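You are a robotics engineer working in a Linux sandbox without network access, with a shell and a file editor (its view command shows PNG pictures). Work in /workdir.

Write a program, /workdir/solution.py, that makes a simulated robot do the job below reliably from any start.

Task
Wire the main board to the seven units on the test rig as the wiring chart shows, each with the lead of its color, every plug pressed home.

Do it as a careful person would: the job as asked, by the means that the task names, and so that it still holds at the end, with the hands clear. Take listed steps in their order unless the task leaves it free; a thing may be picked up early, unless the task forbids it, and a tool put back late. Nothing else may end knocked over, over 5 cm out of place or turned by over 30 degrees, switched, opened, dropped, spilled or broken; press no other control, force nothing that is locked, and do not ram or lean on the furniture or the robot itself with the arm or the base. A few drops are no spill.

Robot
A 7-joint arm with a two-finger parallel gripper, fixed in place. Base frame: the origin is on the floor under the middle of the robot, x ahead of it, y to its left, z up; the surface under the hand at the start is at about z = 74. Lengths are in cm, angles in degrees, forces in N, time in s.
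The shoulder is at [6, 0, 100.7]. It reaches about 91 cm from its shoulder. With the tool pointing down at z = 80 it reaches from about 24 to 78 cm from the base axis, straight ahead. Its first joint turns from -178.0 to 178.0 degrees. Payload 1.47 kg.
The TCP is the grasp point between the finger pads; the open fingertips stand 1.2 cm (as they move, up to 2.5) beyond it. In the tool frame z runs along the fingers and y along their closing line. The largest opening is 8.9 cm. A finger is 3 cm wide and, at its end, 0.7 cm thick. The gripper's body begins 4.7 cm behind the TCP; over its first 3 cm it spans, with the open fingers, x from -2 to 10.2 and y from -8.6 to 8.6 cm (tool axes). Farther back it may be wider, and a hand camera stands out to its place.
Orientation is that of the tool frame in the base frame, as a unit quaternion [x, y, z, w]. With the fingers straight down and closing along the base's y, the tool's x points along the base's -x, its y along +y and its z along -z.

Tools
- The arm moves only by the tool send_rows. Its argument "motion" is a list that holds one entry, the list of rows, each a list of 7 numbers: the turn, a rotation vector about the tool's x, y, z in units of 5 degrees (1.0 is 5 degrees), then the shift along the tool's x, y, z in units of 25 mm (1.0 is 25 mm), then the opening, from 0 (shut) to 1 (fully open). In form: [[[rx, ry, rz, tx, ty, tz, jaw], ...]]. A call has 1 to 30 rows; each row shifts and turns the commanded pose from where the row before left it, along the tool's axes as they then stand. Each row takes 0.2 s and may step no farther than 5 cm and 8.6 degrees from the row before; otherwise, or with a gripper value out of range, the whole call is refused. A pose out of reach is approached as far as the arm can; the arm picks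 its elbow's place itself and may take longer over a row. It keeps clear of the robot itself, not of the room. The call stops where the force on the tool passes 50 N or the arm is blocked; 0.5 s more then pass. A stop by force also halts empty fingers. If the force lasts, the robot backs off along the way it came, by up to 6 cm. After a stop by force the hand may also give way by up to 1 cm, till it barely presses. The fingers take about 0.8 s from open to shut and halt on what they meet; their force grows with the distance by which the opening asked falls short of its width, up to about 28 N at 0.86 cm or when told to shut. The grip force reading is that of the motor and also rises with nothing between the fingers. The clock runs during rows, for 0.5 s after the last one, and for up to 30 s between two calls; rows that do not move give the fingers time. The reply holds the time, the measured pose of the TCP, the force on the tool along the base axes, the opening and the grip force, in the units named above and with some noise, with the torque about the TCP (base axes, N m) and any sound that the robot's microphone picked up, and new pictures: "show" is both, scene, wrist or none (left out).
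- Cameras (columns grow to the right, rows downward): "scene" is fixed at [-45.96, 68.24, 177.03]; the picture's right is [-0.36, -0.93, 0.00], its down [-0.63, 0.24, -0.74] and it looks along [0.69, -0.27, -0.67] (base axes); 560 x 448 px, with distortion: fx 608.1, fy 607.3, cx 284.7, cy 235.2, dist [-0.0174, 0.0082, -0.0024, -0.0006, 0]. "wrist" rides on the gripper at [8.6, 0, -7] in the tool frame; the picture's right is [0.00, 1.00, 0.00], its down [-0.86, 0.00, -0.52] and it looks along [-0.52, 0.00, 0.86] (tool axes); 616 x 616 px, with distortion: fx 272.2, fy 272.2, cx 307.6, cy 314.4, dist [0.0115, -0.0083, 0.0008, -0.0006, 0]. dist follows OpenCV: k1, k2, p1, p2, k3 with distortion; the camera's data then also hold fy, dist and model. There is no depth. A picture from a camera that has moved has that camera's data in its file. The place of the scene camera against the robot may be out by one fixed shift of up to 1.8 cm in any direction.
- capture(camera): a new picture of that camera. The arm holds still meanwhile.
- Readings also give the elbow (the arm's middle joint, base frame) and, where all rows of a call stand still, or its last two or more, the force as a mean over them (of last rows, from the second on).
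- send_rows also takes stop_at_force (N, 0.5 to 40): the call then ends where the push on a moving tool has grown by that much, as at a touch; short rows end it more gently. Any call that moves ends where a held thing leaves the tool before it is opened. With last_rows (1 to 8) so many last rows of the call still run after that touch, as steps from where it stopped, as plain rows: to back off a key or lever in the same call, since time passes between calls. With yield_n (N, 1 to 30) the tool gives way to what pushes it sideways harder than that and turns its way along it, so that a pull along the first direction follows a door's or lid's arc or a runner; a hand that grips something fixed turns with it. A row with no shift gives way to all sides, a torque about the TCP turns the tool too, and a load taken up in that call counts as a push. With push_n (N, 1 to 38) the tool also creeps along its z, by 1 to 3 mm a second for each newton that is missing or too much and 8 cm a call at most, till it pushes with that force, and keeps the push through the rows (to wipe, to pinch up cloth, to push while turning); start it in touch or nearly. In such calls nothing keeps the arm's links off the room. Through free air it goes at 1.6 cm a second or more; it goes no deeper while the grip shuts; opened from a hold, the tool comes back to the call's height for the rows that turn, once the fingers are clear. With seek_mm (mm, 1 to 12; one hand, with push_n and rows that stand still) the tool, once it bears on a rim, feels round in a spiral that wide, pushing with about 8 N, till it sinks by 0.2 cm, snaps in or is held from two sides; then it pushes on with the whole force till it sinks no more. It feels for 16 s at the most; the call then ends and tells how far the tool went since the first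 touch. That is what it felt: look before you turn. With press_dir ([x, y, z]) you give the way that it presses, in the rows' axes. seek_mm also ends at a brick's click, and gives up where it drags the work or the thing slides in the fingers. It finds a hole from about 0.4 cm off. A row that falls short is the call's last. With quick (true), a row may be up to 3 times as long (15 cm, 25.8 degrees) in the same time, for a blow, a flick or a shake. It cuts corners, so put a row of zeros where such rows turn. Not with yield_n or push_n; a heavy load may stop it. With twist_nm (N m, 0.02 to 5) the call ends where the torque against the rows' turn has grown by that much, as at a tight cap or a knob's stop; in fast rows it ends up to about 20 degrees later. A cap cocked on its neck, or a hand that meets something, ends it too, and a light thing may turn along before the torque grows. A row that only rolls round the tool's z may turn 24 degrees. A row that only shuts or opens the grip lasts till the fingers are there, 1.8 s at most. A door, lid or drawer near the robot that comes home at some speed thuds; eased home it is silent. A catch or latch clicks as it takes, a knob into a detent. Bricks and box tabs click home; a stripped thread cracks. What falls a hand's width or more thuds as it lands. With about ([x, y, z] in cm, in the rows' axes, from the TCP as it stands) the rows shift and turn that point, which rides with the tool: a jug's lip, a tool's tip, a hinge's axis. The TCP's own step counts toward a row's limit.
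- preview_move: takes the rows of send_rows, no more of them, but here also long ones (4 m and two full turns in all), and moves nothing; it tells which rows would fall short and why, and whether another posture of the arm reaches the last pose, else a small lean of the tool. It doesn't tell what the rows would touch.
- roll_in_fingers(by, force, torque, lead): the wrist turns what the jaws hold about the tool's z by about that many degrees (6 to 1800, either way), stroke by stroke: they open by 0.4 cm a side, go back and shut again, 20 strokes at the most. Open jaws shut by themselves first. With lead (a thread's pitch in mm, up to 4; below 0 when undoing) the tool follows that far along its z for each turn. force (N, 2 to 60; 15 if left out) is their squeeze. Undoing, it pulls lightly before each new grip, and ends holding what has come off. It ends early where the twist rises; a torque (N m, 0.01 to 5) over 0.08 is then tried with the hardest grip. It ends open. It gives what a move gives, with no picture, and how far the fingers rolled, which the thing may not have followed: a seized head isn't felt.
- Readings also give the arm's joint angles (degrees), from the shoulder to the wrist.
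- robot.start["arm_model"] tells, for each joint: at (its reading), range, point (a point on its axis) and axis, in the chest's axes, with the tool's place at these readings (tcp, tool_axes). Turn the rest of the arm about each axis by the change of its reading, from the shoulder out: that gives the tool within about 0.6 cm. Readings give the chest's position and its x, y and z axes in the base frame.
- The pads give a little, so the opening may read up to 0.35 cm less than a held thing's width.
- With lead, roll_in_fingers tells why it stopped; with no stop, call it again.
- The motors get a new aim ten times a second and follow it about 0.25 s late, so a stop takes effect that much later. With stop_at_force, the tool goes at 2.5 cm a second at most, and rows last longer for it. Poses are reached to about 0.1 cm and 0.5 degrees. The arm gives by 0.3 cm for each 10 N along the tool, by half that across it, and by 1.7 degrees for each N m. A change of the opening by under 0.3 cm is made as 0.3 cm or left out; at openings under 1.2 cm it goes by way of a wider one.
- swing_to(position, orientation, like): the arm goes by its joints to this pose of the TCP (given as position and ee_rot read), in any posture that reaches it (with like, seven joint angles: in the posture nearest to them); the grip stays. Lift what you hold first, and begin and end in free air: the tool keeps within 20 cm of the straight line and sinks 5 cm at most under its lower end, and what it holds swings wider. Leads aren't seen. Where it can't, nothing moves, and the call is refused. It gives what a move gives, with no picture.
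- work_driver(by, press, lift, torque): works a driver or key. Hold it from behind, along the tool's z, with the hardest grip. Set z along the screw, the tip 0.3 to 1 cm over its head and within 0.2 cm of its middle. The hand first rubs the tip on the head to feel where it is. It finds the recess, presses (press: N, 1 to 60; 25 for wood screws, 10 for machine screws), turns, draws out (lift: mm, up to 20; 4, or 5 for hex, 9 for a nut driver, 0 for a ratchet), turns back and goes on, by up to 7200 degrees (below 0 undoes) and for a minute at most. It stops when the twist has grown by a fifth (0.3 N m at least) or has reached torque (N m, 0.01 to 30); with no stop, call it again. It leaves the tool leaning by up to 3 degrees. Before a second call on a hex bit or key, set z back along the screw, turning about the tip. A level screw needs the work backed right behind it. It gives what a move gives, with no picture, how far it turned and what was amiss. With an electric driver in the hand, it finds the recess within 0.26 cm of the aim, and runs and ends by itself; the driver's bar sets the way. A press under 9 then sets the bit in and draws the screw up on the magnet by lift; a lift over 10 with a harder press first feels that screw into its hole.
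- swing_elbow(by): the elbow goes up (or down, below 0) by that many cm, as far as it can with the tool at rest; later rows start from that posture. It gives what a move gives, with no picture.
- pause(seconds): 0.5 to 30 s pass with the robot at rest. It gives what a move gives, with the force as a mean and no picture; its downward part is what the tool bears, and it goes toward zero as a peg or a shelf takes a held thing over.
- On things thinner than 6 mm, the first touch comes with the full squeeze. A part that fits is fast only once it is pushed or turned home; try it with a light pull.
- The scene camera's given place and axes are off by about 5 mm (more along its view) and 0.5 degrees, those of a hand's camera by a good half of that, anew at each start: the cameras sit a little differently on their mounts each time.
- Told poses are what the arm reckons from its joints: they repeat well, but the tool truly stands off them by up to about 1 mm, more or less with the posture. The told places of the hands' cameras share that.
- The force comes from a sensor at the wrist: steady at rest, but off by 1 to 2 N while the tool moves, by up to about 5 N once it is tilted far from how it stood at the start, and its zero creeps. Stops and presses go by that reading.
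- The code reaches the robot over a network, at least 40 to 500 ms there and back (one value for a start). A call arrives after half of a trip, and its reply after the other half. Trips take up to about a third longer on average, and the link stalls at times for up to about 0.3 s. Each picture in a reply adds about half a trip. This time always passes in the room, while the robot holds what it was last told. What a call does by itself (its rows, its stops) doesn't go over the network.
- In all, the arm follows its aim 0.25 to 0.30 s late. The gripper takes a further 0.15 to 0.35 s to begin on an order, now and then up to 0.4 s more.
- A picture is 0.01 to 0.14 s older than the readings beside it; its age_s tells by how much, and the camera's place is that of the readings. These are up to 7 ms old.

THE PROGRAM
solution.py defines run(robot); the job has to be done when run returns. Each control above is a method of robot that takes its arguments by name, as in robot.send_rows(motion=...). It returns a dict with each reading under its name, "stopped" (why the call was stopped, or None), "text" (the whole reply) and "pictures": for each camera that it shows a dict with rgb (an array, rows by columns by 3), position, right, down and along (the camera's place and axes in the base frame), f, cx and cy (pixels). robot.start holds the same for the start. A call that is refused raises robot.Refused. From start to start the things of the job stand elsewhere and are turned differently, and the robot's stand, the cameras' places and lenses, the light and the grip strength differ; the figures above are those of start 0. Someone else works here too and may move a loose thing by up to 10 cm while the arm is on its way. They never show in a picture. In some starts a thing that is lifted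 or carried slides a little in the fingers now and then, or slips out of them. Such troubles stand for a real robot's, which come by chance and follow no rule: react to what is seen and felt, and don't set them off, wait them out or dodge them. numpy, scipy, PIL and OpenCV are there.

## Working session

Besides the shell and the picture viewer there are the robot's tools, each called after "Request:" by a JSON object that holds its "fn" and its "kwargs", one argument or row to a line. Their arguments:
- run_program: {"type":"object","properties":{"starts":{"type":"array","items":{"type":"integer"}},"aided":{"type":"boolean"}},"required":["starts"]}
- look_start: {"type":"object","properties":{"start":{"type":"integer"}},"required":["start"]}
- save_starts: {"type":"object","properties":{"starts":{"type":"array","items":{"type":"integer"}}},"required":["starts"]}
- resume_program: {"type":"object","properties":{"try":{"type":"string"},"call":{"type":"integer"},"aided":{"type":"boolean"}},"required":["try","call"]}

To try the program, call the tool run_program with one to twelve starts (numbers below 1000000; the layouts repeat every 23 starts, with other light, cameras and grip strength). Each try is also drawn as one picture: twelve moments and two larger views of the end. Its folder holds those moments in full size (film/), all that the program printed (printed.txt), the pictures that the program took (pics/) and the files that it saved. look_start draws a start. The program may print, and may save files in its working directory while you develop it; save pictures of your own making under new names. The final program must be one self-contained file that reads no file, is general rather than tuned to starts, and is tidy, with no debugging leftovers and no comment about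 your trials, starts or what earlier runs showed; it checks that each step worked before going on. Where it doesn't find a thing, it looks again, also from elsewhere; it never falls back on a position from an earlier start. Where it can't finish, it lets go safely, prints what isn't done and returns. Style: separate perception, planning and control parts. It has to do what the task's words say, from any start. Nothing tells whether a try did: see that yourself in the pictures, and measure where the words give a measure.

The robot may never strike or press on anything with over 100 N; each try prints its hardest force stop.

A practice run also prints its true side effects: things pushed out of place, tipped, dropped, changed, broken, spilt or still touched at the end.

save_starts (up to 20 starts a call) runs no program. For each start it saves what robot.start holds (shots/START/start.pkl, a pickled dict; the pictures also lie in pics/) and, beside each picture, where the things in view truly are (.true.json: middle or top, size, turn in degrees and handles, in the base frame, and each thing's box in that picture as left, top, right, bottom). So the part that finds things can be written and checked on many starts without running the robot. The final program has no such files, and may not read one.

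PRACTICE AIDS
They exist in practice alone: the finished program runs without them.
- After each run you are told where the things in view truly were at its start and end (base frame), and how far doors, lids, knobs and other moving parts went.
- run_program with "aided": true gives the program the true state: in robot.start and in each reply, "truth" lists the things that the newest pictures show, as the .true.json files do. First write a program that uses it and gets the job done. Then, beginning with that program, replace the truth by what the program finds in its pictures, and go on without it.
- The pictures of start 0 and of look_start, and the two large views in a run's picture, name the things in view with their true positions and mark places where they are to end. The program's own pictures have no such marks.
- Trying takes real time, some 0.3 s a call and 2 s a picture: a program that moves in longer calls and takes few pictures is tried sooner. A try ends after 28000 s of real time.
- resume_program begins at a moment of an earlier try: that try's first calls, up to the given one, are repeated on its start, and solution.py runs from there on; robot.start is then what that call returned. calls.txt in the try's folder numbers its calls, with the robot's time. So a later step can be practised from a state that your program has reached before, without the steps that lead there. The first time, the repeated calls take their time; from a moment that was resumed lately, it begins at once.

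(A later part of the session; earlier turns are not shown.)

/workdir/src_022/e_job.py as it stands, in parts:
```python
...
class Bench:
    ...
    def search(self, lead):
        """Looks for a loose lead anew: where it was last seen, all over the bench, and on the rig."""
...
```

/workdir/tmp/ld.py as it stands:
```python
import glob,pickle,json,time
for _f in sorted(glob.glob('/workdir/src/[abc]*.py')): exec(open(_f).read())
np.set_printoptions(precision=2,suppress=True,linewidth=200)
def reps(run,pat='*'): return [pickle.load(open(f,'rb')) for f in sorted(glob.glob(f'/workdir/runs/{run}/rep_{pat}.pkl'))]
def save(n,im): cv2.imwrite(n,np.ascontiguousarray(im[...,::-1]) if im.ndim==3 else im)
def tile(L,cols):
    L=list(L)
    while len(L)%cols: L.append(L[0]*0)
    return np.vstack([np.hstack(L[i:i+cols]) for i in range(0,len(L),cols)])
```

```bash
cd /workdir; cat src/e_job.py | tail -n +301; cat tmp/dev.py
```

```text
                        self.trail += poses[:np.argmin([apart(pose, self.arm.pose) for pose in poses]) + 1]
                if not self.holding():
                    raise Setback("the plug slipped from the fingers")
                return way[-1]
        raise Setback("the arm finds no way on with the plug")

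    def holding(self):
        return self.grip is not None and self.arm.width > self.grip.width - 0.25

    def peck(self, seat, tool):
        """Tries the held plug's pin on the socket till it sinks in; tells whether it snapped home."""
        tip, clear = self.grip.hold.into(PIN_TIP), UP * (self.arm.pose.p[2] - tool.p[2])
        rocks = rocking(seat, self.grip, self.bench.room)
        for offset in pecks():
            aim = tool.moved(seat.R[:, :2] @ offset)
            self.arm.move([self.arm.pose.moved(UP * (aim.p + clear - self.arm.pose.p)), aim.moved(clear)])
            heard = len(self.arm.sounds)
            sunk = self.arm.press(tip, aim.out(tip), seat.R[:, 0], rocks)
            if "snap" in self.arm.sounds[heard:] or (sunk > 0.3 and self.holding()):
                return "snap" in self.arm.sounds[heard:]
            if not self.holding():
                break
        raise Setback("the plug did not go into its socket")

    def insert(self, seat):
        """Puts the held plug into its socket, till it is heard to snap home.

        One that is in but not home is drawn out again, and its pin sweeps away any cord that lies under it."""
        arm, tool, room = self.arm, pressing_pose(seat, self.grip), in_detail(self.bench.room, self.bench.rig)
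        over = tool.moved(UP * (PIN_LENGTH + 1.0))
        for again in (False, True, True):
            if again:
                arm.move([arm.pose.moved(UP * (over.p - arm.pose.p)), over], step=0.4)
            else:
                arm.move([*winding(seat, self.grip, room, np.linspace(8.0, 2.0, 21)), over], step=2.5)
            arm.feel(tool.moved(UP * 0.3), 0.16, 3)
            touch = max(arm.pose.p[2] - tool.p[2], PIN_LENGTH - 0.1)
            arm.move([tool.moved(UP * (touch + 0.3))])
            if again:
                arm.move([*winding(seat, self.grip, room, touch + np.r_[np.full(9, 0.22), np.linspace(0.5, 1.5, 8)]),
                          tool.moved(UP * (touch + 0.3))], step=1.0)
            if self.peck(seat, tool):
                return
        raise Setback("the plug did not go home")

    def let_go(self):
        """Leaves a plug that stands upright."""
        self.arm.jaws(self.arm.width + 0.8)
        self.grip, self.trail = None, []
        self.draw_back()
        self.arm.rise()

    def among_cords(self):
        tool = self.arm.pose
        return bool(self.bench.seated) and on_rig(self.bench.rig, tool.p) and tool.p[2] < BENCH_Z + 14 and tool.R[2, 2] < -0.6

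    def draw_back(self, height=CORD_HEIGHT):
        """Draws the hand out from among the cords. Where it catches on one, it eases off and steps aside."""
        arm = self.arm
        arm.move([arm.pose.at([0, 0, -4])], step=1.5)
        lowest = arm.pose.p[2]
        for side, roll in ESCAPES:
            if not arm.feel(withdrawal(arm.pose, height)[0], 0.3, 3.5):
                break
            aside = self.bench.rig.R @ level(side)
            arm.move([arm.pose.at([0, 0, np.clip(arm.pose.p[2] - lowest, 0.5, 3)])], step=1.0)
            if arm.feel(arm.pose.moved(4 * aside).turned(UP, roll), 0.3, 3.5):
                arm.move([arm.pose.moved(-0.8 * aside)])

    def set_down(self, tool):
        """Lowers the held plug onto the bench, lets go and lifts the hand."""
        self.arm.feel(tool, 0.5, 4)
        self.arm.jaws(self.arm.width + 1.6)
        self.grip, self.trail = None, []
        self.arm.move([self.arm.pose.moved(3 * UP), raised(self.arm.pose.moved(3 * UP))], step=3.0)

    def recover(self):
        """After a setback: a held plug goes back where it came from, and the hand goes up."""
        with contextlib.suppress(Setback):
            if self.holding() and self.trail:
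                if len(self.trail) > 1:
                    self.arm.move([self.arm.pose.moved(2 * UP)], step=1.0)
                    if self.among_cords():
                        self.draw_back(min(CORD_HEIGHT, self.trail[-1].p[2] - BENCH_Z))
                    self.arm.move(self.trail[:0:-1])
                return self.set_down(self.trail[0])
        with contextlib.suppress(Setback):
            if self.holding() and self.arm.pose.p[2] > BENCH_Z + 10:
                self.arm.feel(Pose(above(self.arm.pose.p, 3), self.arm.pose.R), 0.5, 4)
        with contextlib.suppress(Setback):
            if self.arm.opening < self.arm.width:
                self.arm.jaws(max(self.arm.width + 1.0, 2.4))
            self.grip, self.trail = None, []
            self.arm.move([self.arm.pose.moved(1.5 * UP)], step=1.0)
            if self.among_cords():
                self.draw_back()
            self.arm.rise()


class Job:
    """Surveys the rig and connects the leads one by one."""

    def __init__(self, robot):
        self.start_views = [View(picture) for picture in robot.start["pictures"].values()]
        self.room = Room()
        self.arm = Arm(robot, self.room)
        self.bench = Bench(self.arm, self.room)
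        self.hand = Hand(self.arm, self.bench)

    def plug_in(self, lead, socket, ways_for):
        seat = self.hand.carry(ways_for(self.hand.grip))
        self.hand.insert(seat)
        self.bench.enter(lead, socket, seat)
        self.hand.let_go()

    def lay_down(self, lead, ways_for):
        """Lays the held plug down in front of the rig, from where it is easy to take."""
        record, end = self.bench.records[lead.colour], self.hand.carry(ways_for(self.hand.grip))
        self.hand.set_down(end @ self.hand.grip.hold)
        record.plugs, record.laid = [Sighting(end, False)], record.laid + 1

    def connect_board(self, lead):
        """Plugs a loose lead into the board, or lays it out first where neither plug can go there directly."""
        bench, record = self.bench, self.bench.records[lead.colour]
        if record.tries or not record.plugs:
            bench.search(lead)

        def lifted(grip):
            return hoist(bench.rig, grip.plug, bench.tail(lead, grip.plug))

        def to_board(grip):
            return ways_to_board(bench.rig, lead, grip, lifted(grip), self.room, record.laid < 2)

        def to_bench(grip):
            return ways_to_bench(bench.rig, lead, grip, lifted(grip))

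        plugs = sorted(record.plugs, key=lambda plug: (plug.crowded, (-1) ** (record.tries // 2) * -plug.pose.R[:, 2] @ plug.pose.p))
        options = [(plug, to_plug_in(plug.pose), to_board) for plug in plugs
                   if (plug.crowded and not record.laid) == (record.stuck % 3 == 2)]
        options += [(plug, to_carry(plug.crowded), to_bench) for plug in plugs]
        for plug, manner, ways_for in options:
            if any(self.hand.plans(lead, plug.pose, manner, ways_for)):
                if self.hand.take(lead, bench.loose_plug(lead, plug.pose), manner, ways_for):
                    return self.plug_in(lead, lead.board, to_board) if ways_for is to_board else self.lay_down(lead, to_bench)
        raise Setback(f"no plug of the {lead.colour} lead can be taken")

    def connect_other_end(self, lead, anchor):
        """Takes a half-connected lead's free plug to its socket, or else to a better place, or else starts over."""
        bench, record = self.bench, self.bench.records[lead.colour]
        socket = lead.board + lead.unit - anchor

        def across(grip):
            return ways_across(bench.rig, lead, grip, anchor, socket, self.room, record.laid < 3)

        def aside(grip):
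            return ways_aside(bench.rig, lead, grip, anchor)

        plug = bench.free_plug(lead) if record.tries % 10 < 9 else None
        if plug is not None:
            if record.stuck % 3 < 2 and self.hand.take(lead, plug, to_plug_in(plug), across):
                return self.plug_in(lead, socket, across)
            if self.hand.take(lead, plug, to_carry(record.tries % 2), aside):
                return self.lay_down(lead, aside)
        if record.stuck < 2 and record.tries < 9:
            raise Setback(f"the free {lead.colour} plug cannot be taken")
        self.start_over(lead, anchor)

    def start_over(self, lead, socket):
        """Pulls a half-connected lead out again and lays it out in front of the rig."""
        def to_bench(grip):
            return ways_to_bench(self.bench.rig, lead, grip, hoist(self.bench.rig, grip.plug, grip.plug.p))

        self.hand.take_seated(lead, socket, to_bench)
        self.bench.strike(lead, socket)
        self.bench.pops += 1
        self.lay_down(lead, to_bench)

    def next_lead(self):
        """A half-connected lead comes first. The hand needs free sockets on the outer side of a flat plug, so these
        go next, from the middle of the board's row to one end and then to the other. The round ones fill the row up."""
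        bench = self.bench

        def order(lead):
            record, offset = bench.records[lead.colour], lead.board - COUNT // 2
            in_front = any(abs(bench.rig.into(plug.pose.p)[0]) < 17 for plug in record.plugs)
            hindered = record.buried > 0.25 or all(plug.crowded for plug in record.plugs)
            flat = lead.body is FLAT_BODY
            return (not bench.ends(lead), record.tries // 6, not flat, flat and offset < 0,
                    abs(offset) if flat else 0 if in_front else 1 + abs(offset) + 0.8 * hindered)

        return min((lead for lead in self.unfinished() if bench.records[lead.colour].steps < MOST_STEPS),
                   key=order, default=None)

    def unfinished(self):
        return [lead for lead in self.bench.leads if len(self.bench.ends(lead)) < 2]

    @contextlib.contextmanager
    def attempt(self, subject):
        """Runs a step; after a setback the hand lets go safely."""
        try:
            yield
        except (Setback, np.linalg.LinAlgError) as setback:
            print(f"{subject}: {setback}")
            self.hand.recover()

    def connect_all(self):
        bench, stale = self.bench, set(SIDES)
        while (lead := self.next_lead()) is not None:
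            record, ends = bench.records[lead.colour], bench.ends(lead)
            if stale and not ends:
                with self.attempt("bench"):
                    bench.scan(stale.pop())
                continue
            places = [bench.rig.into(plug.pose.p)[0] for plug in record.plugs] if not ends else []
            stale |= {side for side in SIDES if any(abs(along - side[0]) < 18 for along in places)}
            laid = record.laid
            with self.attempt(f"{lead.colour} lead"):
                self.connect_other_end(lead, ends[0]) if ends else self.connect_board(lead)
            record.steps += 1
            if ends == bench.ends(lead):
                record.tries += 1
                record.stuck = record.stuck + 1 if record.laid == laid else 0
            if bench.unexplained_pops() > 0:
                with self.attempt("check"):
                    bench.check()

    def work(self):
        for aside in (0, 5, -5, 9):
            with self.attempt("rig"):
                self.bench.survey(self.start_views if aside in (0, 5) else [], aside)
                break
        else:
            return print("Not done: no lead is connected.")
        for _ in range(3):
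            self.connect_all()
            with self.attempt("check"):
                self.bench.check()
                if self.next_lead() is None:
                    break
        for lead in self.unfinished():
            print(f"Not done: the {lead.colour} lead from J{lead.board + 1}.")


def run(robot):
    Job(robot).work()


# ---- practice instrumentation (never part of the final file)
import pickle as _pk, time as _time
np.set_printoptions(precision=2,suppress=True,linewidth=220)
_S=dict(t=0,truth=[],job=None,n=0,call=0,press=None)
def _ypr(R):
    z=R[:,2]; y=heading(z); p=-np.degrees(np.arcsin(z[2])); r=heading((plug_axes(y,p).T@R)[:,0]); return np.array([y,p,r]).round(0)
def _pl(P):
    r=_S['job'].bench.rig; P=r.inverse()@P; return f'{P.p.round(1)} {_ypr(P.R)}'
def _log(*a):
    s=f"[{_S['call']} {_S['t']:.0f}s] "+' '.join(str(x) for x in a)
    open('log.txt','a').write(s+'\n')
def _truth(colour,P):
    c=[t for t in _S['truth'] if t['name']==colour+' plug']
    if not c: return ''
    t=min(c,key=lambda t:np.linalg.norm(t['centre']-P.p)); y=_ypr(P.R)
    return f"| err {P.into(t['centre'])} dpitch {90-t['tilt']-y[1]:.0f}"
_CAP=2000
class _Over(BaseException): pass
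class _Rob:
    def __init__(s,r): s.r=r; s.start=r.start; s.Refused=r.Refused
    def __getattr__(s,n):
        def f(**k):
            if n=='preview_move':
                rep=s.r.preview_move(**k)
                if 'short' in rep['text']: _log('  preview',rep['text'][:150])
                return rep
            _S['call']+=1
            if _S['t']>_CAP: raise _Over()
            try: rep=getattr(s.r,n)(**k)
            except s.r.Refused as e:
                _log('REFUSED',n,str(e)[:150],np.round(k.get('like',[]))); _S['call']-=1; raise
            _S['t']=rep.get('time',_S['t']); _S['last']=rep
            if rep.get('truth') is not None and rep.get('pictures'): _S['truth']=rep['truth']
            if n=='capture':
                _S['n']+=1; p=dict(rep['pictures'][k['camera']]); p['rgb']=cv2.imencode('.png',p['rgb'])[1]
                j=_S['job']; b=j.bench; _pk.dump(dict(pic=p,truth=rep.get('truth'),mount=b.mount and tuple(b.mount),rig=b.rig and tuple(b.rig),tool=tuple(j.arm.pose),
                    seated={k:tuple(v) for k,v in b.seated.items()},grip=j.hand.grip and (tuple(j.hand.grip.hold),j.hand.grip.width)),open(f"v{_S['call']:03d}.pkl",'wb'))
            elif n=='swing_to':
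                off=np.abs(np.array(rep['joint angles'])-k['like']).max().round()
                if off>12 or rep.get('stopped'): _log('  swing',np.round(k['like']),'off',off,rep.get('stopped'))
            if _S['press'] is not None and 'mean force' in rep: _S['press'].append((rep['position'][2],rep['mean force'][2],(rep.get('heard') or '')+('r%+.0f'%(5*k['motion'][0][0][1]) if abs(k['motion'][0][0][1])>.01 else '')))
            elif 'out of reach' in rep['text']: _log('  SHORT',rep['text'].split('out of reach')[1][30:170])
            elif (rep.get('stopped') and 'stop_at_force' not in k) or rep.get('heard'):
                _log('  >',(rep.get('stopped') or '')[:110],'heard',rep.get('heard'),'F',rep.get('ft_force'),'w',rep.get('width'))
            return rep
        return f
def _wrap(cls,name,pre=None,post=None):
    g=getattr(cls,name)
    def f(self,*a,**k):
        if pre: pre(self,*a,**k)
        try: r=g(self,*a,**k)
        except Setback as e:
            _S['press']=None
            if not getattr(e,'_l',0): e._l=1; _log('SETBACK',name,str(e)[:200],'w',_S['job'].arm.width,'q',_S['job'].arm.q.round())
            raise
        if post: post(self,r,*a,**k)
        return r
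    setattr(cls,name,f)
def _gr(g): return f'lean {np.degrees(np.arctan2(g.hold.R[2,2],-g.hold.R[0,2])):.0f} w {g.width:.1f} open {g.opening:.1f} tipx {g.hold.out([-1.5,0,FINGER_REACH])[0]:.2f}'
def _inhand(self):
    if 'truth' in _S['last'] or _LOOK: self.bench.look(); return _truth(_S['lead'].colour,self.arm.pose@self.grip.hold.inverse())
    return ''
_LOOK=True
def _pressed(s,r,tip,aim,*a,**k):
    P=_S['press']; _S['press']=None; z0=aim[2]-(s.pose.R@tip)[2]; _log('   press',' '.join(f'{z-z0:.2f}/{f-P[0][1]:.0f}{h}' for z,f,h in P[1:-1]))
    if not any('snap' in h for _,_,h in P) and (r>0.3 or _S.get('miss',0)<_S['call']-60): _S['miss']=_S['call']; _S['job'].bench.look()
_wrap(Bench,'survey',post=lambda s,r,*a:_log('rig',s.rig.p,round(heading(s.rig.R[:,0]),1),'mount',s.mount.p,np.degrees(rotvec(s.mount.R)),'grip',_S['last'].get('gripper_force'),''.join(f'{l.colour[0]}{l.unit-7}{"f" if l.body is FLAT_BODY else ""} ' for l in s.leads)))
_wrap(Bench,'scan',post=lambda s,r,spot:_log('scan',spot,' '.join(l.colour+':'+''.join('(%.0f,%.0f%s)'%(*s.rig.into(p.pose.p)[:2],'c'*int(p.crowded)) for p in s.records[l.colour].plugs)+(f'b{s.records[l.colour].buried:.1f}' if s.records[l.colour].buried>.05 else '') for l in s.loose() if any(np.linalg.norm(s.rig.into(p.pose.p)[:2]-spot)<30 for p in s.records[l.colour].plugs))))
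_wrap(Bench,'inspect',post=lambda s,r,lead,*a:_log('  inspect',lead.colour,*((_pl(r),f'h {hover(lead,r):.1f}',_truth(lead.colour,r)) if r else ('NONE',s.rig.into(a[0]).round()))))
_wrap(Bench,'search'); _wrap(Bench,'check',pre=lambda s:_S.update(fits=[]),post=lambda s,r:_log('check',' '.join(_S['fits']),'| out',[k for k in range(14) if k not in s.seated]))
_fs=presence
def presence(views,lead,k,seat,mouths):
    q=_fs(views,lead,k,seat,mouths)
    t=[t for t in _S['truth'] if t['name']==lead.colour+' plug' and np.linalg.norm(t['centre']-seat.p)<1.5]
    _S['fits'].append(f"{lead.colour[:2]}{'JU'[k//7]} {q:.1f}"+(f"({t[0]['centre'][2]-74-SOCKETS[k,2]-1.2+1e-6:.1f})" if t else '')); return q
_wrap(Hand,'take',post=lambda s,r,*a:r or _log('  no grip'))
_wrap(Hand,'take_seated',post=lambda s,r,lead,k,w:_log('  took seated',lead.colour,k,_gr(s.grip),'side',round(attitude(s.bench.rig.inverse()@s.grip.plug)[0]),'width',s.arm.width))
_wrap(Arm,'feel',post=lambda s,r,g,st,f:r and (f>5 or f==3.5) and _log('  FELT' if f>5 else '  HOOK',_S['job'].bench.rig.into(s.pose.p).round(1),(s.pose.p-g.p),_S['job'].bench.rig.R.T@_S['last']['ft_force']))
_wrap(Arm,'clasp',pre=lambda s,w:_S.update(p0=s.pose),post=lambda s,r,w:_log('  clasp moved',_S['p0'].into(s.pose.p),np.degrees(rotvec(_S['p0'].R.T@s.pose.R)).round(1),_S['last']['ft_force']))
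_wrap(Hand,'grasp',post=lambda s,r,lead,g:_log('  grasped',_gr(s.grip),'width',s.arm.width,'N',_S['last'].get('gripper_force'),_truth(lead.colour,s.grip.plug)))
_wrap(Hand,'carry',post=lambda s,r,w:_log('  carried side',round(attitude(s.bench.rig.inverse()@r)[0]),'w',s.arm.width,_inhand(s)))
_wrap(Arm,'press',pre=lambda *a,**k:_S.update(press=[]),post=_pressed)
_wrap(Hand,'peck',pre=lambda s,*a:s.bench.look(),post=lambda s,r,seat,t:_log('  HOME' if r else '  IN','off',seat.into((s.arm.pose@s.grip.hold.inverse()).out([0,0,2.1]))-[0,0,2.1]))
for _n in ('connect_board','connect_other_end','start_over','lay_down'): _wrap(Job,_n,pre=lambda s,lead,*a,_n=_n:(_S.update(lead=lead),_log('==',_n,lead.colour)))
def run(robot):
    job=Job(_Rob(robot)); _S['job']=job; t=_time.process_time()
    try: job.work()
    except _Over: print('time cap')
    finally:
        _log('end',sorted(job.bench.seated),'sounds',job.arm.sounds,'cpu',round(_time.process_time()-t)); print('seated',len(job.bench.seated),'time',_S['t'])
```

```bash
cd /workdir; ls runs | tail -14; cat tmp/lg.sh; cat tmp/ev.py | head -40; cat tmp/t10.py; cat tmp/s2.py
```

```text
021_start8
021_start9
022_start23
022_start24
022_start25
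022_start26
022_start27
022_start28
022_start29
022_start30
022_start31
022_start32
022_start33
022_start34
#!/bin/bash
# lg.sh RUN FROM TO : compact log between call numbers
awk -v a=$2 -v b=$3 '{n=substr($1,2)+0; if(n>=a&&n<=b) print}' /workdir/runs/$1/log.txt | sed -E 's/ [0-9]+s\]//; s/^\[//; s/ +/ /g; s/\[ /[/g; s/ q \[.*//; s/ \| err/ e/; s/dpitch/dp/; s/width/W/; s/N 2[0-9.]+//; s/connect_//' | cut -c1-${4:-170}
import re,sys,glob
for run in sys.argv[1:]:
    out=[];cur='';np_=0;last=None;rock=''
    for l in open(f'/workdir/runs/{run}/log.txt'):
        if not l.startswith('[') or '] ' not in l: continue
        n=l[1:].split()[0]; t=l.split('] ',1)[1].strip(); e=None
        if t.startswith('== '):
            _,k,c=t.split()
            if k.startswith('connect'): cur=c[:2]+('A' if 'board' in k else 'B'); np_=0; side=''; rock=''
            else: e={'lay_down':'lay','start_over':'OVER'}[k]
        elif t.startswith('grasped'): lean=t.split()[2]
        elif t.startswith('carried'): side=f'{lean}/{(int(t.split()[2])+180)%360-180}'
        elif t.startswith('press'): np_+=1; rock='r'*t.count('r-4')
        elif t.startswith('HOME'): out.append(f'{cur}:{side}'+(f'x{np_}' if np_>1 else '')+rock)
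        elif t.startswith('IN'): e=f'IN({side},x{np_})'
        elif t.startswith('SETBACK'): e='!'+re.sub(r'.*(not found|squarely|in the way|left the tool|not where|no way on|not go|slipped|limit at \d+|short|no grip|no pose|can be taken|cannot be taken).*',r'\1',t).replace(' ','_')[:20]
        elif t.startswith('>') and ('heard pop' in t or 'thud' in t): e=re.search(r'heard ([a-z, ]+) F',t)[1].replace(' ','').upper()
        elif t.startswith('HOOK'): e='HOOK'
        elif t.startswith('no grip'): e='nogrip'
        elif t.startswith('SHORT'): e='SHORT'
        elif t.startswith('preview'): e='pv'
        elif t.startswith('took'): e='P'+t.split()[3]; cur=''
        elif 'NONE' in t: e='none'
        if e and (cur,e)!=last: out.append(f'{n}.{cur}{e}')
        if e: last=(cur,e)
    print(run[4:],' '.join(out))
exec(open('/workdir/tmp/ld.py').read())
W=[('blue',0,0,1),('red',0,1,0),('purple',1,2,4),('yellow',0,3,3),('white',1,4,2),('green',1,5,6),('orange',0,6,5)]
LEADS={c:Lead(c,FLAT_BODY if f else ROUND_BODY,j,7+u) for c,f,j,u in W}
def overlay(view,lead,pose,h=2.9,size=240):
    c=view.project(pose.p); s=view.scale(pose.p)*h; k=size/(2*s)
    M=np.array([[k,0,size/2-k*c[0]],[0,k,size/2-k*c[1]]]); im=cv2.warpAffine(view.rgb,M,(size,size),flags=cv2.INTER_CUBIC)
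    C=np.array(list(itertools.product((-1,1),repeat=3))); P=view.project(pose.out(C*lead.body))@M[:,:2].T+M[:,2]
    for i,j in itertools.combinations(range(8),2):
        if abs(C[i]-C[j]).sum()==2: cv2.line(im,tuple(P[i].round().astype(int).tolist()),tuple(P[j].round().astype(int).tolist()),(0,255,255),1)
    P=view.project(pose.out([[0,0,1.2],[0,0,2.2]]))@M[:,:2].T+M[:,2]; cv2.line(im,*[tuple(p.round().astype(int).tolist()) for p in P],(255,0,255),1)
    return im
def ypr(R):
    z=R[:,2]; y=heading(z); p=-np.degrees(np.arcsin(z[2])); r=heading((plug_axes(y,p).T@R)[:,0]); return np.array([y,p,r]).round(1)
def loadv(run,n):
    d=pickle.load(open(f'/workdir/runs/{run}/v{n:03d}.pkl','rb')); p=d['pic']; p['rgb']=cv2.imdecode(p['rgb'],1)
    v=View(p,d['mount'] and Pose(*d['mount']),d['rig'] and Pose(*d['rig'])); v.truth=d['truth'] or []; v.rig=d['rig'] and Pose(*d['rig']); v.tool=Pose(*d['tool']); return v
def vs(run): return sorted(int(f.split('/v')[-1][:-4]) for f in glob.glob(f'/workdir/runs/{run}/v*.pkl'))
def layer_ov(view,lead,pose,size=240):
    import copy; v=copy.copy(view); L=view.layers(lead.colour); v.rgb=(np.dstack([L[...,0],L[...,0],np.maximum(L[...,0],L[...,1])])*255).astype(np.uint8); return overlay(v,lead,pose,size=size)
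# zoom on the fingertips
exec(open('/workdir/tmp/t10.py').read())
import sys
out=sys.argv[1]; cols=int(sys.argv[2]); sc=float(sys.argv[3]); L=[]
for a in sys.argv[4:]:
    run,ns=a.split(':')
    for n in ns.split(','):
        V=vs(run); n=int(n); n=V[n] if n<0 else max(k for k in V if k<=n)
        im=cv2.resize(loadv(run,n).rgb[290:480,225:395,::-1].copy(),None,fx=sc,fy=sc,interpolation=cv2.INTER_CUBIC)
        im=(255*(im/255.)**0.7).astype(np.uint8)
        cv2.putText(im,f'{run[-7:]} {n}',(3,14),0,0.5,(0,255,255),1); L.append(im)
while len(L)%cols: L.append(L[0]*0)
cv2.imwrite(out,np.vstack([np.hstack(L[i:i+cols]) for i in range(0,len(L),cols)]))
```

```bash
cd /workdir; python tmp/ev.py $(ls runs | grep ^022) 2>&1 | cut -c1-900
```

```text
start23 whA:68/0 whB:57/-180r grA:68/0x2 grB:55/-180x3 puA:68/-180 puB:48/-90 yeA:62/-120 yeB:60/-90r reA:68/-180 409.reBpv reB:51/-90r 466.blA!no_way_on blA:68/-180 blB:53/-90 orA:62/-30 orB:58/-90rr
start24 whA:68/0 whB:55/-180x3 127.grAlay grA:56/0 grB:61/-180 227.puAlay puA:56/-180 289.puB!not_where 340.puBIN(68/0,x1) 495.puBIN(68/0,x11) 793.puB!not_go 816.puBlay 817.puB!left_the_tool puB:67/0x6 913.yeAlay yeA:62/-60 yeB:61/-90 1003.yeBHOOK reA:68/-180
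start25 31.whAlay whA:62/0 whB:58/-90 183.grAIN(67/0,x3) 206.grAIN(67/0,x4) 511.grA!not_go 538.grAlay grA:50/0 grB:50/-180x2rr 638.grBHOOK puA:68/-180x4 puB:50/-90 yeA:56/-120r yeB:59/-90 reA:68/-180 883.reB!left_the_tool reB:54/-90r blA:68/-180x2r blB:49/-90
start26 whA:56/0x2r whB:55/-180x4 grA:68/0 grB:57/-180 puA:68/-180 puB:47/-90 288.yeA!in_the_way 329.yeAlay yeA:68/-90r yeB:56/-90 reA:68/-180 reB:63/-90r blA:68/-180 blB:64/-90rr orA:62/0 662.orBIN(58/-90,x1) 693.orBIN(58/-90,x2) 724.orBIN(58/-90,x3) 724.orB!not_go orB:51/-90
start27 whA:50/0x2 159.whBIN(53/-180,x8) 226.whBIN(53/-180,x13) 517.whB!not_go 529.whBnogrip 538.whBlay 544.whBTHUD whB:68/-180x10 672.grAlay grA:62/0 750.grB!not_where grB:60/-90x2r 813.puAlay puA:68/-180 puB:68/0x13
start28 whA:62/0x5 whB:53/-180x6 grA:68/0 grB:55/-180 puA:68/-180x2r puB:53/-90 yeA:62/-60 yeB:62/-90r reA:68/-180 reB:49/-90 blA:68/-180 blB:47/-90r 573.blBHOOK orA:68/0 orB:49/-90
start29 whA:62/0 whB:57/-180r 104.grAlay grA:56/0 grB:61/-180x2 puA:68/-180 puB:50/-90 yeA:62/-60 yeB:61/-90 reA:68/-180 reB:49/-90 blA:68/-180 blB:63/-90 orA:68/0 568.orB!not_where orB:49/-90r
start30 whA:62/0 143.whBIN(53/-180,x6) 162.whBIN(53/-180,x7) 457.whB!not_go 505.whBIN(53/-180,x1) 631.whBIN(53/-180,x10) 782.whBIN(53/-180,x21) 782.whB!not_go 803.whB!not_where 811.whBnogrip 822.whBlay 837.whB!in_the_way 867.whBlay 883.whB!in_the_way 897.whBOVER 907.P4 907.lay 908.POP whA:62/0 968.whB!in_the_way 996.whBlay 1009.whB!in_the_way
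start31 whA:62/0x5r whB:57/-180x4 grA:68/0r grB:56/-180 puA:68/-180x4 puB:50/-90r yeA:62/-60 yeB:63/-90 reA:68/-180r reB:62/-90rr blA:68/-180 blB:55/-90x3 orA:68/0 orB:62/-90 669.orBHOOK 695.orBPOP,THUD 730.orBnone orB:46/-90
start32 33.whAlay whA:68/0x4 124.whB!in_the_way whB:54/-90x2r grA:68/0 grB:55/-90r 271.puAlay puA:68/-180x7 puB:61/-90r yeA:62/-120 yeB:61/-90 reA:68/-180 533.reBpv reB:63/-90 blA:68/-180x2r 670.blBIN(51/-90,x1) blB:51/-90x4rrrr orA:68/0 orB:65/-90
start33 whA:50/0 whB:58/-180 grA:56/0 grB:56/-180 puA:68/-180r puB:50/-90 yeA:62/-120x2r yeB:53/-90 reA:68/-180r reB:48/-90x2 blA:68/-180 blB:55/-90 orA:68/0 orB:61/-90x3 599.orBHOOK
start34 30.whAlay whA:68/0 85.whBnogrip 95.whB!squarely whB:59/-90x2r 159.grAlay grA:68/0r grB:59/-90x2 277.puAlay puA:68/-180 338.puB!not_where 369.puBlay 370.puBPOP puA:68/-180 puB:68/-180rr 475.puBHOOK 516.puBnone 550.puBnogrip 550.puB!cannot_be_taken 556.puBnogrip 556.puB!cannot_be_taken 564.puBnogrip 564.puBOVER 573.P11 573.lay 574.POP puA:68/-180 puB:68/-90rrr yeA:68/-90 yeB:63/-90 747.reA!no_pose 773.reAlay reA:68/-180 reB:62/-90 blA:68/-180 blB:55/-90 orA:68/0 orB:65/-90
```

```bash
cd /workdir; cat > tmp/t90.py <<'E'
import re,sys,glob
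rows=[]
for f in sorted(glob.glob('/workdir/runs/0[12]*_start*/log.txt')):
    run=f.split('/')[-2]
    if int(run[:3])<int(sys.argv[1]): continue
    cur=None; g=None
    for l in open(f):
        if '] ' not in l: continue
        n=l[1:].split()[0]; t=l.split('] ',1)[1].strip()
        if t.startswith('== connect'): cur=t.split()[2][:2]+('A' if 'board' in t else 'B')
        m=re.match(r'inspect \w+ \[(.*?)\] \[(.*?)\] h (\S+)',t)
        if m: ins=[float(x) for x in m[2].split()]+[float(m[3])]
        m=re.match(r'grasped lean (\S+) w (\S+) .* width (\S+)',t)
        if m: g=[run,n,cur,ins,float(m[1]),float(m[2]),float(m[3]),0,'']; rows.append(g)
        if 'squarely' in t: rows.append([run,n,cur,ins,0,0,float(re.search(r' w (\S+)',t)[1]),0,'SQ'])
        if t.startswith('press') and g: g[7]+=1
        if g and not g[8]:
            if t.startswith('HOME'): g[8]='HOME'
            elif t.startswith('IN'): g[8]='IN'
            elif t.startswith('== lay'): g[8]='lay'
for r in rows:
    if r[2][:2] in('wh','gr','pu') and r[8]!='lay':
        y,p,ro,h=r[3]
        if abs(p)>0.5 or r[7]>1 or abs(r[6]-r[5])>0.06:
            print(r[0][:3],r[0][9:],r[1],r[2],f'dip {p:.0f} roll {(ro+45)%90-45:.0f} h {h} w {r[5]} ex {r[6]-r[5]:.2f} x{r[7]}',r[8])
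E
python tmp/t90.py 21 | sort -k4,4 -k12,12 -k8,8n | awk '{printf "%s | ", $0; if(NR%2==0) print ""}'
```

```text
022 25 141 grA dip -4 roll -19 h 0.0 w 1.8 ex 0.09 x27 IN | 021 10 56 grA dip -0 roll 0 h 0.0 w 1.8 ex 0.01 x5 HOME | 
021 2 30 grA dip -0 roll 0 h 0.0 w 1.8 ex -0.01 x2 HOME | 022 23 113 grA dip -0 roll 0 h 0.0 w 1.8 ex -0.02 x2 HOME | 
022 27 712 grA dip 8 roll 2 h 0.0 w 1.8 ex 0.00 x1 HOME | 021 6 58 grA dip 14 roll 4 h 0.0 w 1.8 ex 0.04 x1 HOME | 
021 5 59 grA dip 12 roll 5 h 0.0 w 1.8 ex 0.00 x1 HOME | 022 25 564 grA dip 12 roll 5 h 0.0 w 1.8 ex -0.01 x1 HOME | 
021 4 58 grA dip 11 roll 7 h 0.0 w 1.8 ex 0.00 x1 HOME | 021 9 59 grA dip 14 roll 7 h 0.0 w 1.8 ex -0.01 x1 HOME | 
022 24 157 grA dip 11 roll 7 h 0.0 w 1.8 ex 0.04 x1 HOME | 021 0 64 grA dip 9 roll 8 h 0.0 w 1.8 ex 0.00 x1 HOME | 
022 29 134 grA dip 12 roll 9 h 0.0 w 1.8 ex 0.00 x1 HOME | 022 34 185 grA dip 13 roll 11 h 0.0 w 1.8 ex 0.05 x1 HOME | 
021 0 103 grB dip 25 roll -9 h 0.0 w 1.2 ex 0.05 x1 HOME | 021 9 98 grB dip 21 roll -7 h 0.0 w 1.2 ex 0.00 x1 HOME | 
022 34 227 grB dip 23 roll -5 h 0.0 w 1.2 ex -0.02 x2 HOME | 021 6 95 grB dip 15 roll -3 h 0.0 w 1.2 ex 0.00 x1 HOME | 
021 11 97 grB dip 22 roll -1 h 0.0 w 1.2 ex 0.00 x1 HOME | 022 32 229 grB dip 14 roll 0 h 0.0 w 1.2 ex 0.01 x1 HOME | 
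022 27 767 grB dip 23 roll 22 h 0.0 w 1.2 ex -0.01 x2 HOME | 021 4 106 grB dip 10 roll -5 h 0.0 w 1.8 ex 0.00 x1  | 
021 7 67 grB dip 17 roll -5 h 0.0 w 1.8 ex 0.00 x1 HOME | 021 3 72 grB dip 11 roll -4 h 0.0 w 1.8 ex 0.01 x1 HOME | 
022 28 224 grB dip 15 roll -4 h 0.0 w 1.8 ex 0.03 x1 HOME | 021 4 93 grB dip 16 roll -2 h 0.0 w 1.8 ex 0.04 x0  | 
022 29 171 grB dip 27 roll -1 h 0.0 w 1.8 ex 0.04 x2 HOME | 022 31 209 grB dip 17 roll -1 h 0.0 w 1.8 ex 0.04 x1 HOME | 
021 5 96 grB dip 17 roll 0 h 0.0 w 1.8 ex 0.00 x3 HOME | 021 8 74 grB dip 10 roll 0 h 0.0 w 1.8 ex 0.04 x3 HOME | 
021 1 68 grB dip 20 roll 1 h 0.0 w 1.8 ex 0.00 x1 HOME | 021 4 184 grB dip 13 roll 1 h 0.0 w 1.8 ex 0.00 x2 HOME | 
022 24 193 grB dip 26 roll 1 h 0.0 w 1.8 ex 0.00 x1 HOME | 022 23 161 grB dip 14 roll 3 h 0.0 w 1.8 ex 0.05 x3 HOME | 
022 25 604 grB dip 29 roll 3 h 0.0 w 1.8 ex 0.02 x2 HOME | 022 26 176 grB dip 19 roll 3 h 0.0 w 1.8 ex 0.03 x1 HOME | 
021 10 126 grB dip 15 roll 4 h 0.0 w 1.8 ex 0.04 x6 HOME | 021 2 75 grB dip 18 roll 4 h 0.0 w 1.8 ex -0.01 x1 HOME | 
022 33 150 grB dip 15 roll 6 h 0.0 w 1.8 ex 0.00 x1 HOME | 021 5 388 puA dip 18 roll 2 h 0.0 w 1.2 ex -0.01 x1 HOME | 
021 5 179 puA dip -0 roll 0 h 0.0 w 1.8 ex 0.00 x4 HOME | 022 25 661 puA dip -0 roll 0 h 0.0 w 1.8 ex 0.02 x4 HOME | 
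022 28 264 puA dip -0 roll 0 h 0.0 w 1.8 ex 0.03 x2 HOME | 022 31 249 puA dip -0 roll 0 h 0.0 w 1.8 ex 0.00 x4 HOME | 
022 32 296 puA dip -0 roll 0 h 0.0 w 1.8 ex 0.03 x7 HOME | 022 34 411 puA dip 15 roll 0 h 0.0 w 1.8 ex 0.01 x1 HOME | 
022 34 590 puA dip 19 roll 1 h 0.0 w 1.8 ex 0.01 x1 HOME | 021 5 486 puB dip 2 roll -36 h 0.0 w 1.2 ex -0.01 x3 HOME | 
021 2 149 puB dip 16 roll -2 h 0.0 w 1.2 ex 0.01 x1 HOME | 021 1 145 puB dip 13 roll 1 h 0.0 w 1.2 ex 0.00 x1 HOME | 
021 8 170 puB dip 18 roll 1 h 0.0 w 1.2 ex 0.00 x1 HOME | 022 25 720 puB dip 17 roll 1 h 0.0 w 1.2 ex 0.02 x1 HOME | 
021 10 246 puB dip 19 roll 2 h 0.0 w 1.2 ex 0.00 x1 HOME | 021 11 173 puB dip 13 roll 2 h 0.0 w 1.2 ex 0.05 x1 HOME | 
021 4 270 puB dip 22 roll 2 h 0.0 w 1.2 ex 0.00 x1 HOME | 021 7 144 puB dip 9 roll 2 h 0.0 w 1.2 ex 0.01 x1 HOME | 
022 26 250 puB dip 11 roll 2 h 0.0 w 1.2 ex 0.01 x1 HOME | 021 0 180 puB dip 11 roll 3 h 0.0 w 1.2 ex 0.00 x1 HOME | 
021 9 174 puB dip 14 roll 3 h 0.0 w 1.2 ex 0.00 x1 HOME | 022 23 258 puB dip 12 roll 3 h 0.0 w 1.2 ex -0.01 x1 HOME | 
022 28 314 puB dip 9 roll 3 h 0.0 w 1.2 ex 0.00 x1 HOME | 022 29 258 puB dip 16 roll 3 h 0.0 w 1.2 ex -0.01 x1 HOME | 
022 31 312 puB dip 17 roll 3 h 0.0 w 1.2 ex 0.00 x1 HOME | 021 3 148 puB dip 14 roll 4 h 0.0 w 1.2 ex 0.03 x1 HOME | 
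022 32 388 puB dip 25 roll 4 h 0.0 w 1.2 ex 0.01 x1 HOME | 022 33 231 puB dip 16 roll 4 h 0.0 w 1.2 ex 0.04 x1 HOME | 
022 34 629 puB dip 76 roll 5 h 0.0 w 1.2 ex -0.02 x1 HOME | 021 6 197 puB dip 70 roll -13 h 0.0 w 1.8 ex -0.01 x2 HOME | 
022 34 450 puB dip 56 roll 1 h 0.0 w 1.8 ex 0.01 x1 HOME | 022 24 835 puB dip 13 roll 2 h 0.0 w 1.8 ex 0.04 x6 HOME | 
022 27 881 puB dip 82 roll 11 h 0.0 w 1.8 ex 0.04 x13 HOME | 022 24 309 puB dip 80 roll 23 h 0.0 w 1.8 ex 0.00 x34 IN | 
021 10 410 whA dip 5 roll -10 h 0.0 w 1.8 ex 0.04 x1 HOME | 022 30 931 whA dip 17 roll -4 h 0.0 w 1.8 ex 0.03 x1 HOME | 
021 10 292 whA dip -0 roll 0 h 0.0 w 1.8 ex 0.01 x9  | 022 26 33 whA dip -0 roll 0 h 0.0 w 1.8 ex 0.00 x2 HOME | 
022 27 33 whA dip -0 roll 0 h 0.0 w 1.8 ex 0.00 x2 HOME | 022 28 36 whA dip -0 roll 0 h 0.0 w 1.8 ex 0.03 x5 HOME | 
022 31 31 whA dip -0 roll 0 h 0.0 w 1.8 ex 0.00 x5 HOME | 022 32 60 whA dip -0 roll 0 h 0.0 w 1.8 ex 0.03 x4 HOME | 
021 8 528 whA dip 22 roll 5 h 0.0 w 1.8 ex 0.00 x1 HOME | 021 9 587 whB dip 35 roll -38 h 7.0 w 0 ex 0.00 x0 SQ | 
021 0 718 whB dip 41 roll -18 h 7.4 w 0 ex 0.29 x0 SQ | 022 34 95 whB dip -48 roll -11 h 3.3 w 0 ex 0.00 x0 SQ | 
021 8 567 whB dip -0 roll 0 h 0.0 w 0 ex 0.28 x0 SQ | 021 3 229 whB dip -1 roll 4 h 0.5 w 0 ex 1.88 x0 SQ | 
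022 32 141 whB dip 37 roll -42 h 0.0 w 1.2 ex 0.05 x2 HOME | 021 1 225 whB dip 16 roll -13 h 0.0 w 1.2 ex 0.00 x3 HOME | 
022 34 109 whB dip 21 roll -13 h 0.0 w 1.2 ex -0.02 x2 HOME | 021 7 229 whB dip 5 roll -9 h 0.0 w 1.2 ex 0.01 x0  | 
021 7 247 whB dip 9 roll -2 h 0.0 w 1.2 ex 0.03 x1 HOME | 021 10 468 whB dip 18 roll 2 h 0.0 w 1.2 ex 0.00 x1 HOME | 
021 0 260 whB dip 8 roll 3 h 0.4 w 1.2 ex 0.05 x22 HOME | 021 6 287 whB dip 4 roll 3 h 0.6 w 1.2 ex 0.04 x22 HOME | 
021 5 582 whB dip 1 roll 4 h 0.0 w 1.2 ex -0.01 x1 HOME | 022 25 101 whB dip 19 roll 4 h 0.0 w 1.2 ex 0.02 x1 HOME | 
021 10 450 whB dip 17 roll 5 h 0.0 w 1.2 ex 0.03 x0  | 021 8 605 whB dip 4 roll 6 h 0.0 w 1.2 ex 0.00 x1 HOME | 
022 27 78 whB dip 6 roll -29 h 0.0 w 1.8 ex 0.17 x36 IN | 022 30 477 whB dip 9 roll -13 h 0.0 w 1.8 ex 0.11 x21 IN | 
022 24 69 whB dip 14 roll -6 h 0.0 w 1.8 ex 0.04 x3 HOME | 022 29 65 whB dip 17 roll -6 h 0.0 w 1.8 ex 0.04 x1 HOME | 
021 11 274 whB dip 61 roll -5 h 0.0 w 1.8 ex 0.03 x1 HOME | 022 23 71 whB dip 18 roll -4 h 0.0 w 1.8 ex 0.05 x1 HOME | 
021 2 226 whB dip -0 roll 0 h 0.0 w 1.8 ex 0.03 x7 HOME | 022 27 560 whB dip -0 roll 0 h 0.0 w 1.8 ex 0.04 x10 HOME | 
022 26 79 whB dip 14 roll 2 h 0.0 w 1.8 ex 0.03 x4 HOME | 022 31 105 whB dip 17 roll 4 h 0.0 w 1.8 ex 0.04 x4 HOME | 
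022 33 73 whB dip 20 roll 5 h 0.0 w 1.8 ex 0.00 x1 HOME | 021 9 357 whB dip 21 roll 8 h 0.0 w 1.8 ex 0.09 x7 HOME | 
022 30 69 whB dip 8 roll 16 h 0.0 w 1.8 ex 0.17 x30 IN | 022 28 106 whB dip 5 roll 19 h 0.0 w 1.8 ex 0.03 x6 HOME | 
```

```bash
cd /workdir; tmp/lg.sh 022_start34 277 600 200; python tmp/s1.py tmp/a.png 4 0.6 022_start34:332,337,338,352,353,366,368,381
```

```text
277 grasped lean -0 w 1.8 open 3.4 tipx -0.43 W 1.81  e [-0. -0.1 -0.02] dp 0
277 == lay_down purple
281 carried side 180 w 1.81 e [-0.07 0. -0.03] dp 0
286 scan (36, 6) red:(31,-8)(26,21)b0.4 purple:(15,-12)(-13,-14) yellow:(31,11)(27,-17)
286 == board purple
288 scan (0, -10) purple:(15,-12)(-13,-13) yellow:(27,-18)(31,11)
294 inspect purple [15.2 -12.3 0.5] [6. -0. 0.] h 0.0 e [0. -0.1 0.11] dp 0
296 REFUSED swing_to it found no way there; nothing moved [-69. -16. 61. 138. -69. 56. 122.]
302 grasped lean 68 w 1.8 open 3.4 tipx -0.43 W 1.81  e [0. -0.06 0.12] dp 0
305 carried side 180 w 1.81 e [-0.02 0.06 0.14] dp -1
322 press 0.97/-0 0.82/3 0.73/6 0.68/9 0.54/11 0.46/14 0.04/10snap 0.03/14 0.01/19 -0.01/23
322 HOME off [-0.01 0.07 -0.03]
326 == other_end purple
332 inspect purple [11.1 -8.5 1.9] [145. 61. -179.] h 0.0 e [0.09 -0.19 0.05] dp 0
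338 SETBACK grasp the purple plug is not where it was w 3.4
340 == other_end purple
345 inspect purple [11.2 -8.5 1.9] [145. 59. 2.] h 0.0 e [-0.01 0.13 0.06] dp 1
351 SETBACK grasp the purple plug is not where it was w 3.4
353 == other_end purple
359 inspect purple [11.2 -8.5 1.9] [145. 60. 2.] h 0.0 e [-0.01 0.12 0.07] dp 0
369 grasped lean 60 w 1.8 open 3.4 tipx -0.18 W 1.81  e [-0.26 -0.05 0.04] dp -4
369 == lay_down purple
370 > heard pop F [0.5, -0.3, 0.8] w 1.81
371 carried side 223 w 1.81 e [-0.23 -0.03 0.14] dp -4
391 check puJ -5.1 whJ 0.6(0.0) whU 0.4(0.0) grJ 0.8 grU 0.9 | out [0, 1, 2, 3, 6, 7, 8, 10, 11, 12]
391 == board purple
395 scan (0, -10) purple:(-25,-13) yellow:(27,-17)(31,11)
399 scan (-36, 6) blue:(-40,-5)(-40,24) purple:(-24,-14) orange:(-34,23)(-33,-6)
403 inspect purple [-24.4 -13.4 0.8] [143. 15. -180.] h 0.0 e [0.01 -0.03 -0.06] dp 1
411 grasped lean 68 w 1.8 open 3.4 tipx -0.82 W 1.81  e [0. -0.01 0. ] dp 1
414 carried side 180 w 1.81 e [0.1 0.01 0.1 ] dp -1
430 press 0.88/1 0.77/3 0.65/6 0.52/8 0.44/11 0.39/14 -0.05/11snap -0.05/15 -0.06/20
430 HOME off [-0.11 0.04 0.04]
434 == other_end purple
440 inspect purple [8. -10.8 1.8] [172. 56. 1.] h 0.0 e [-0.15 0.17 0.01] dp 2
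450 grasped lean 68 w 1.8 open 3.4 tipx -0.90 W 1.81  e [-0.33 0.07 0.12] dp -10
451 > heard pop F [-0.3, -0.1, -0.5] w 1.81
452 carried side 180 w 1.81 e [-0.39 -0.02 0.14] dp -12
472 press 1.09/1 1.04/3 0.94/5 0.92/10 0.91/12 0.90/16 0.88/19 0.87/22 0.58/18r-4 0.55/21 -0.02/14snapr-4 -0.02/18 -0.04/22
472 HOME off [0.07 0.09 -0. ]
475 HOOK [0.8 6.8 13.9] [-0.05 -2.52 -5.01] [0.8 0.4 -1.9]
496 check puJ -5.1 puU 0.7(0.1) whJ 0.6(0.1) whU 0.5(0.1) grJ 0.8 grU 0.9 | out [0, 1, 2, 3, 6, 7, 8, 10, 12]
496 == other_end purple
516 inspect purple NONE [20. -13. 1.]
536 inspect purple NONE [-6. -13. 1.]
550 inspect purple [-9.9 9.2 2.2] [-131. 13. 134.] h 1.0 e [0.24 0.09 -0.14] dp 1
550 no grip
550 no grip
550 SETBACK other_end the free purple plug cannot be taken w 2.59
552 == other_end purple
556 inspect purple [-9.8 9.3 2.1] [-130. 13. 30.] h 1.0 e [-0.06 0.16 -0.14] dp 1
556 no grip
556 no grip
556 SETBACK other_end the free purple plug cannot be taken w 2.59
558 == other_end purple
564 inspect purple [-9.8 9.3 2.1] [-131. 15. 47.] h 0.9 e [-0.04 0.15 -0.08] dp -1
564 no grip
564 == start_over purple
573 clasp moved [-0.01 0. 0.04] [0. 0. 0.] [-0.2, -0.4, 1.0]
573 took seated purple 11 lean 68 w 1.8 open 2.7 tipx -0.49 side 0 W 1.85
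573 == lay_down purple
574 > heard pop F [-0.9, -0.8, -0.3] w 1.81
577 carried side 180 w 1.81 e [-0.05 0. -0.01] dp -2
580 == board purple
584 inspect purple [-13.1 -13.5 0.9] [-170. 19. 1.] h 0.0 e [-0.02 -0.01 -0.13] dp 1
590 grasped lean 68 w 1.8 open 3.4 tipx -0.90 W 1.81  e [0.01 -0.01 -0.07] dp 1
593 carried side 180 w 1.81 e [-0.06 0.05 -0.02] dp -1
```

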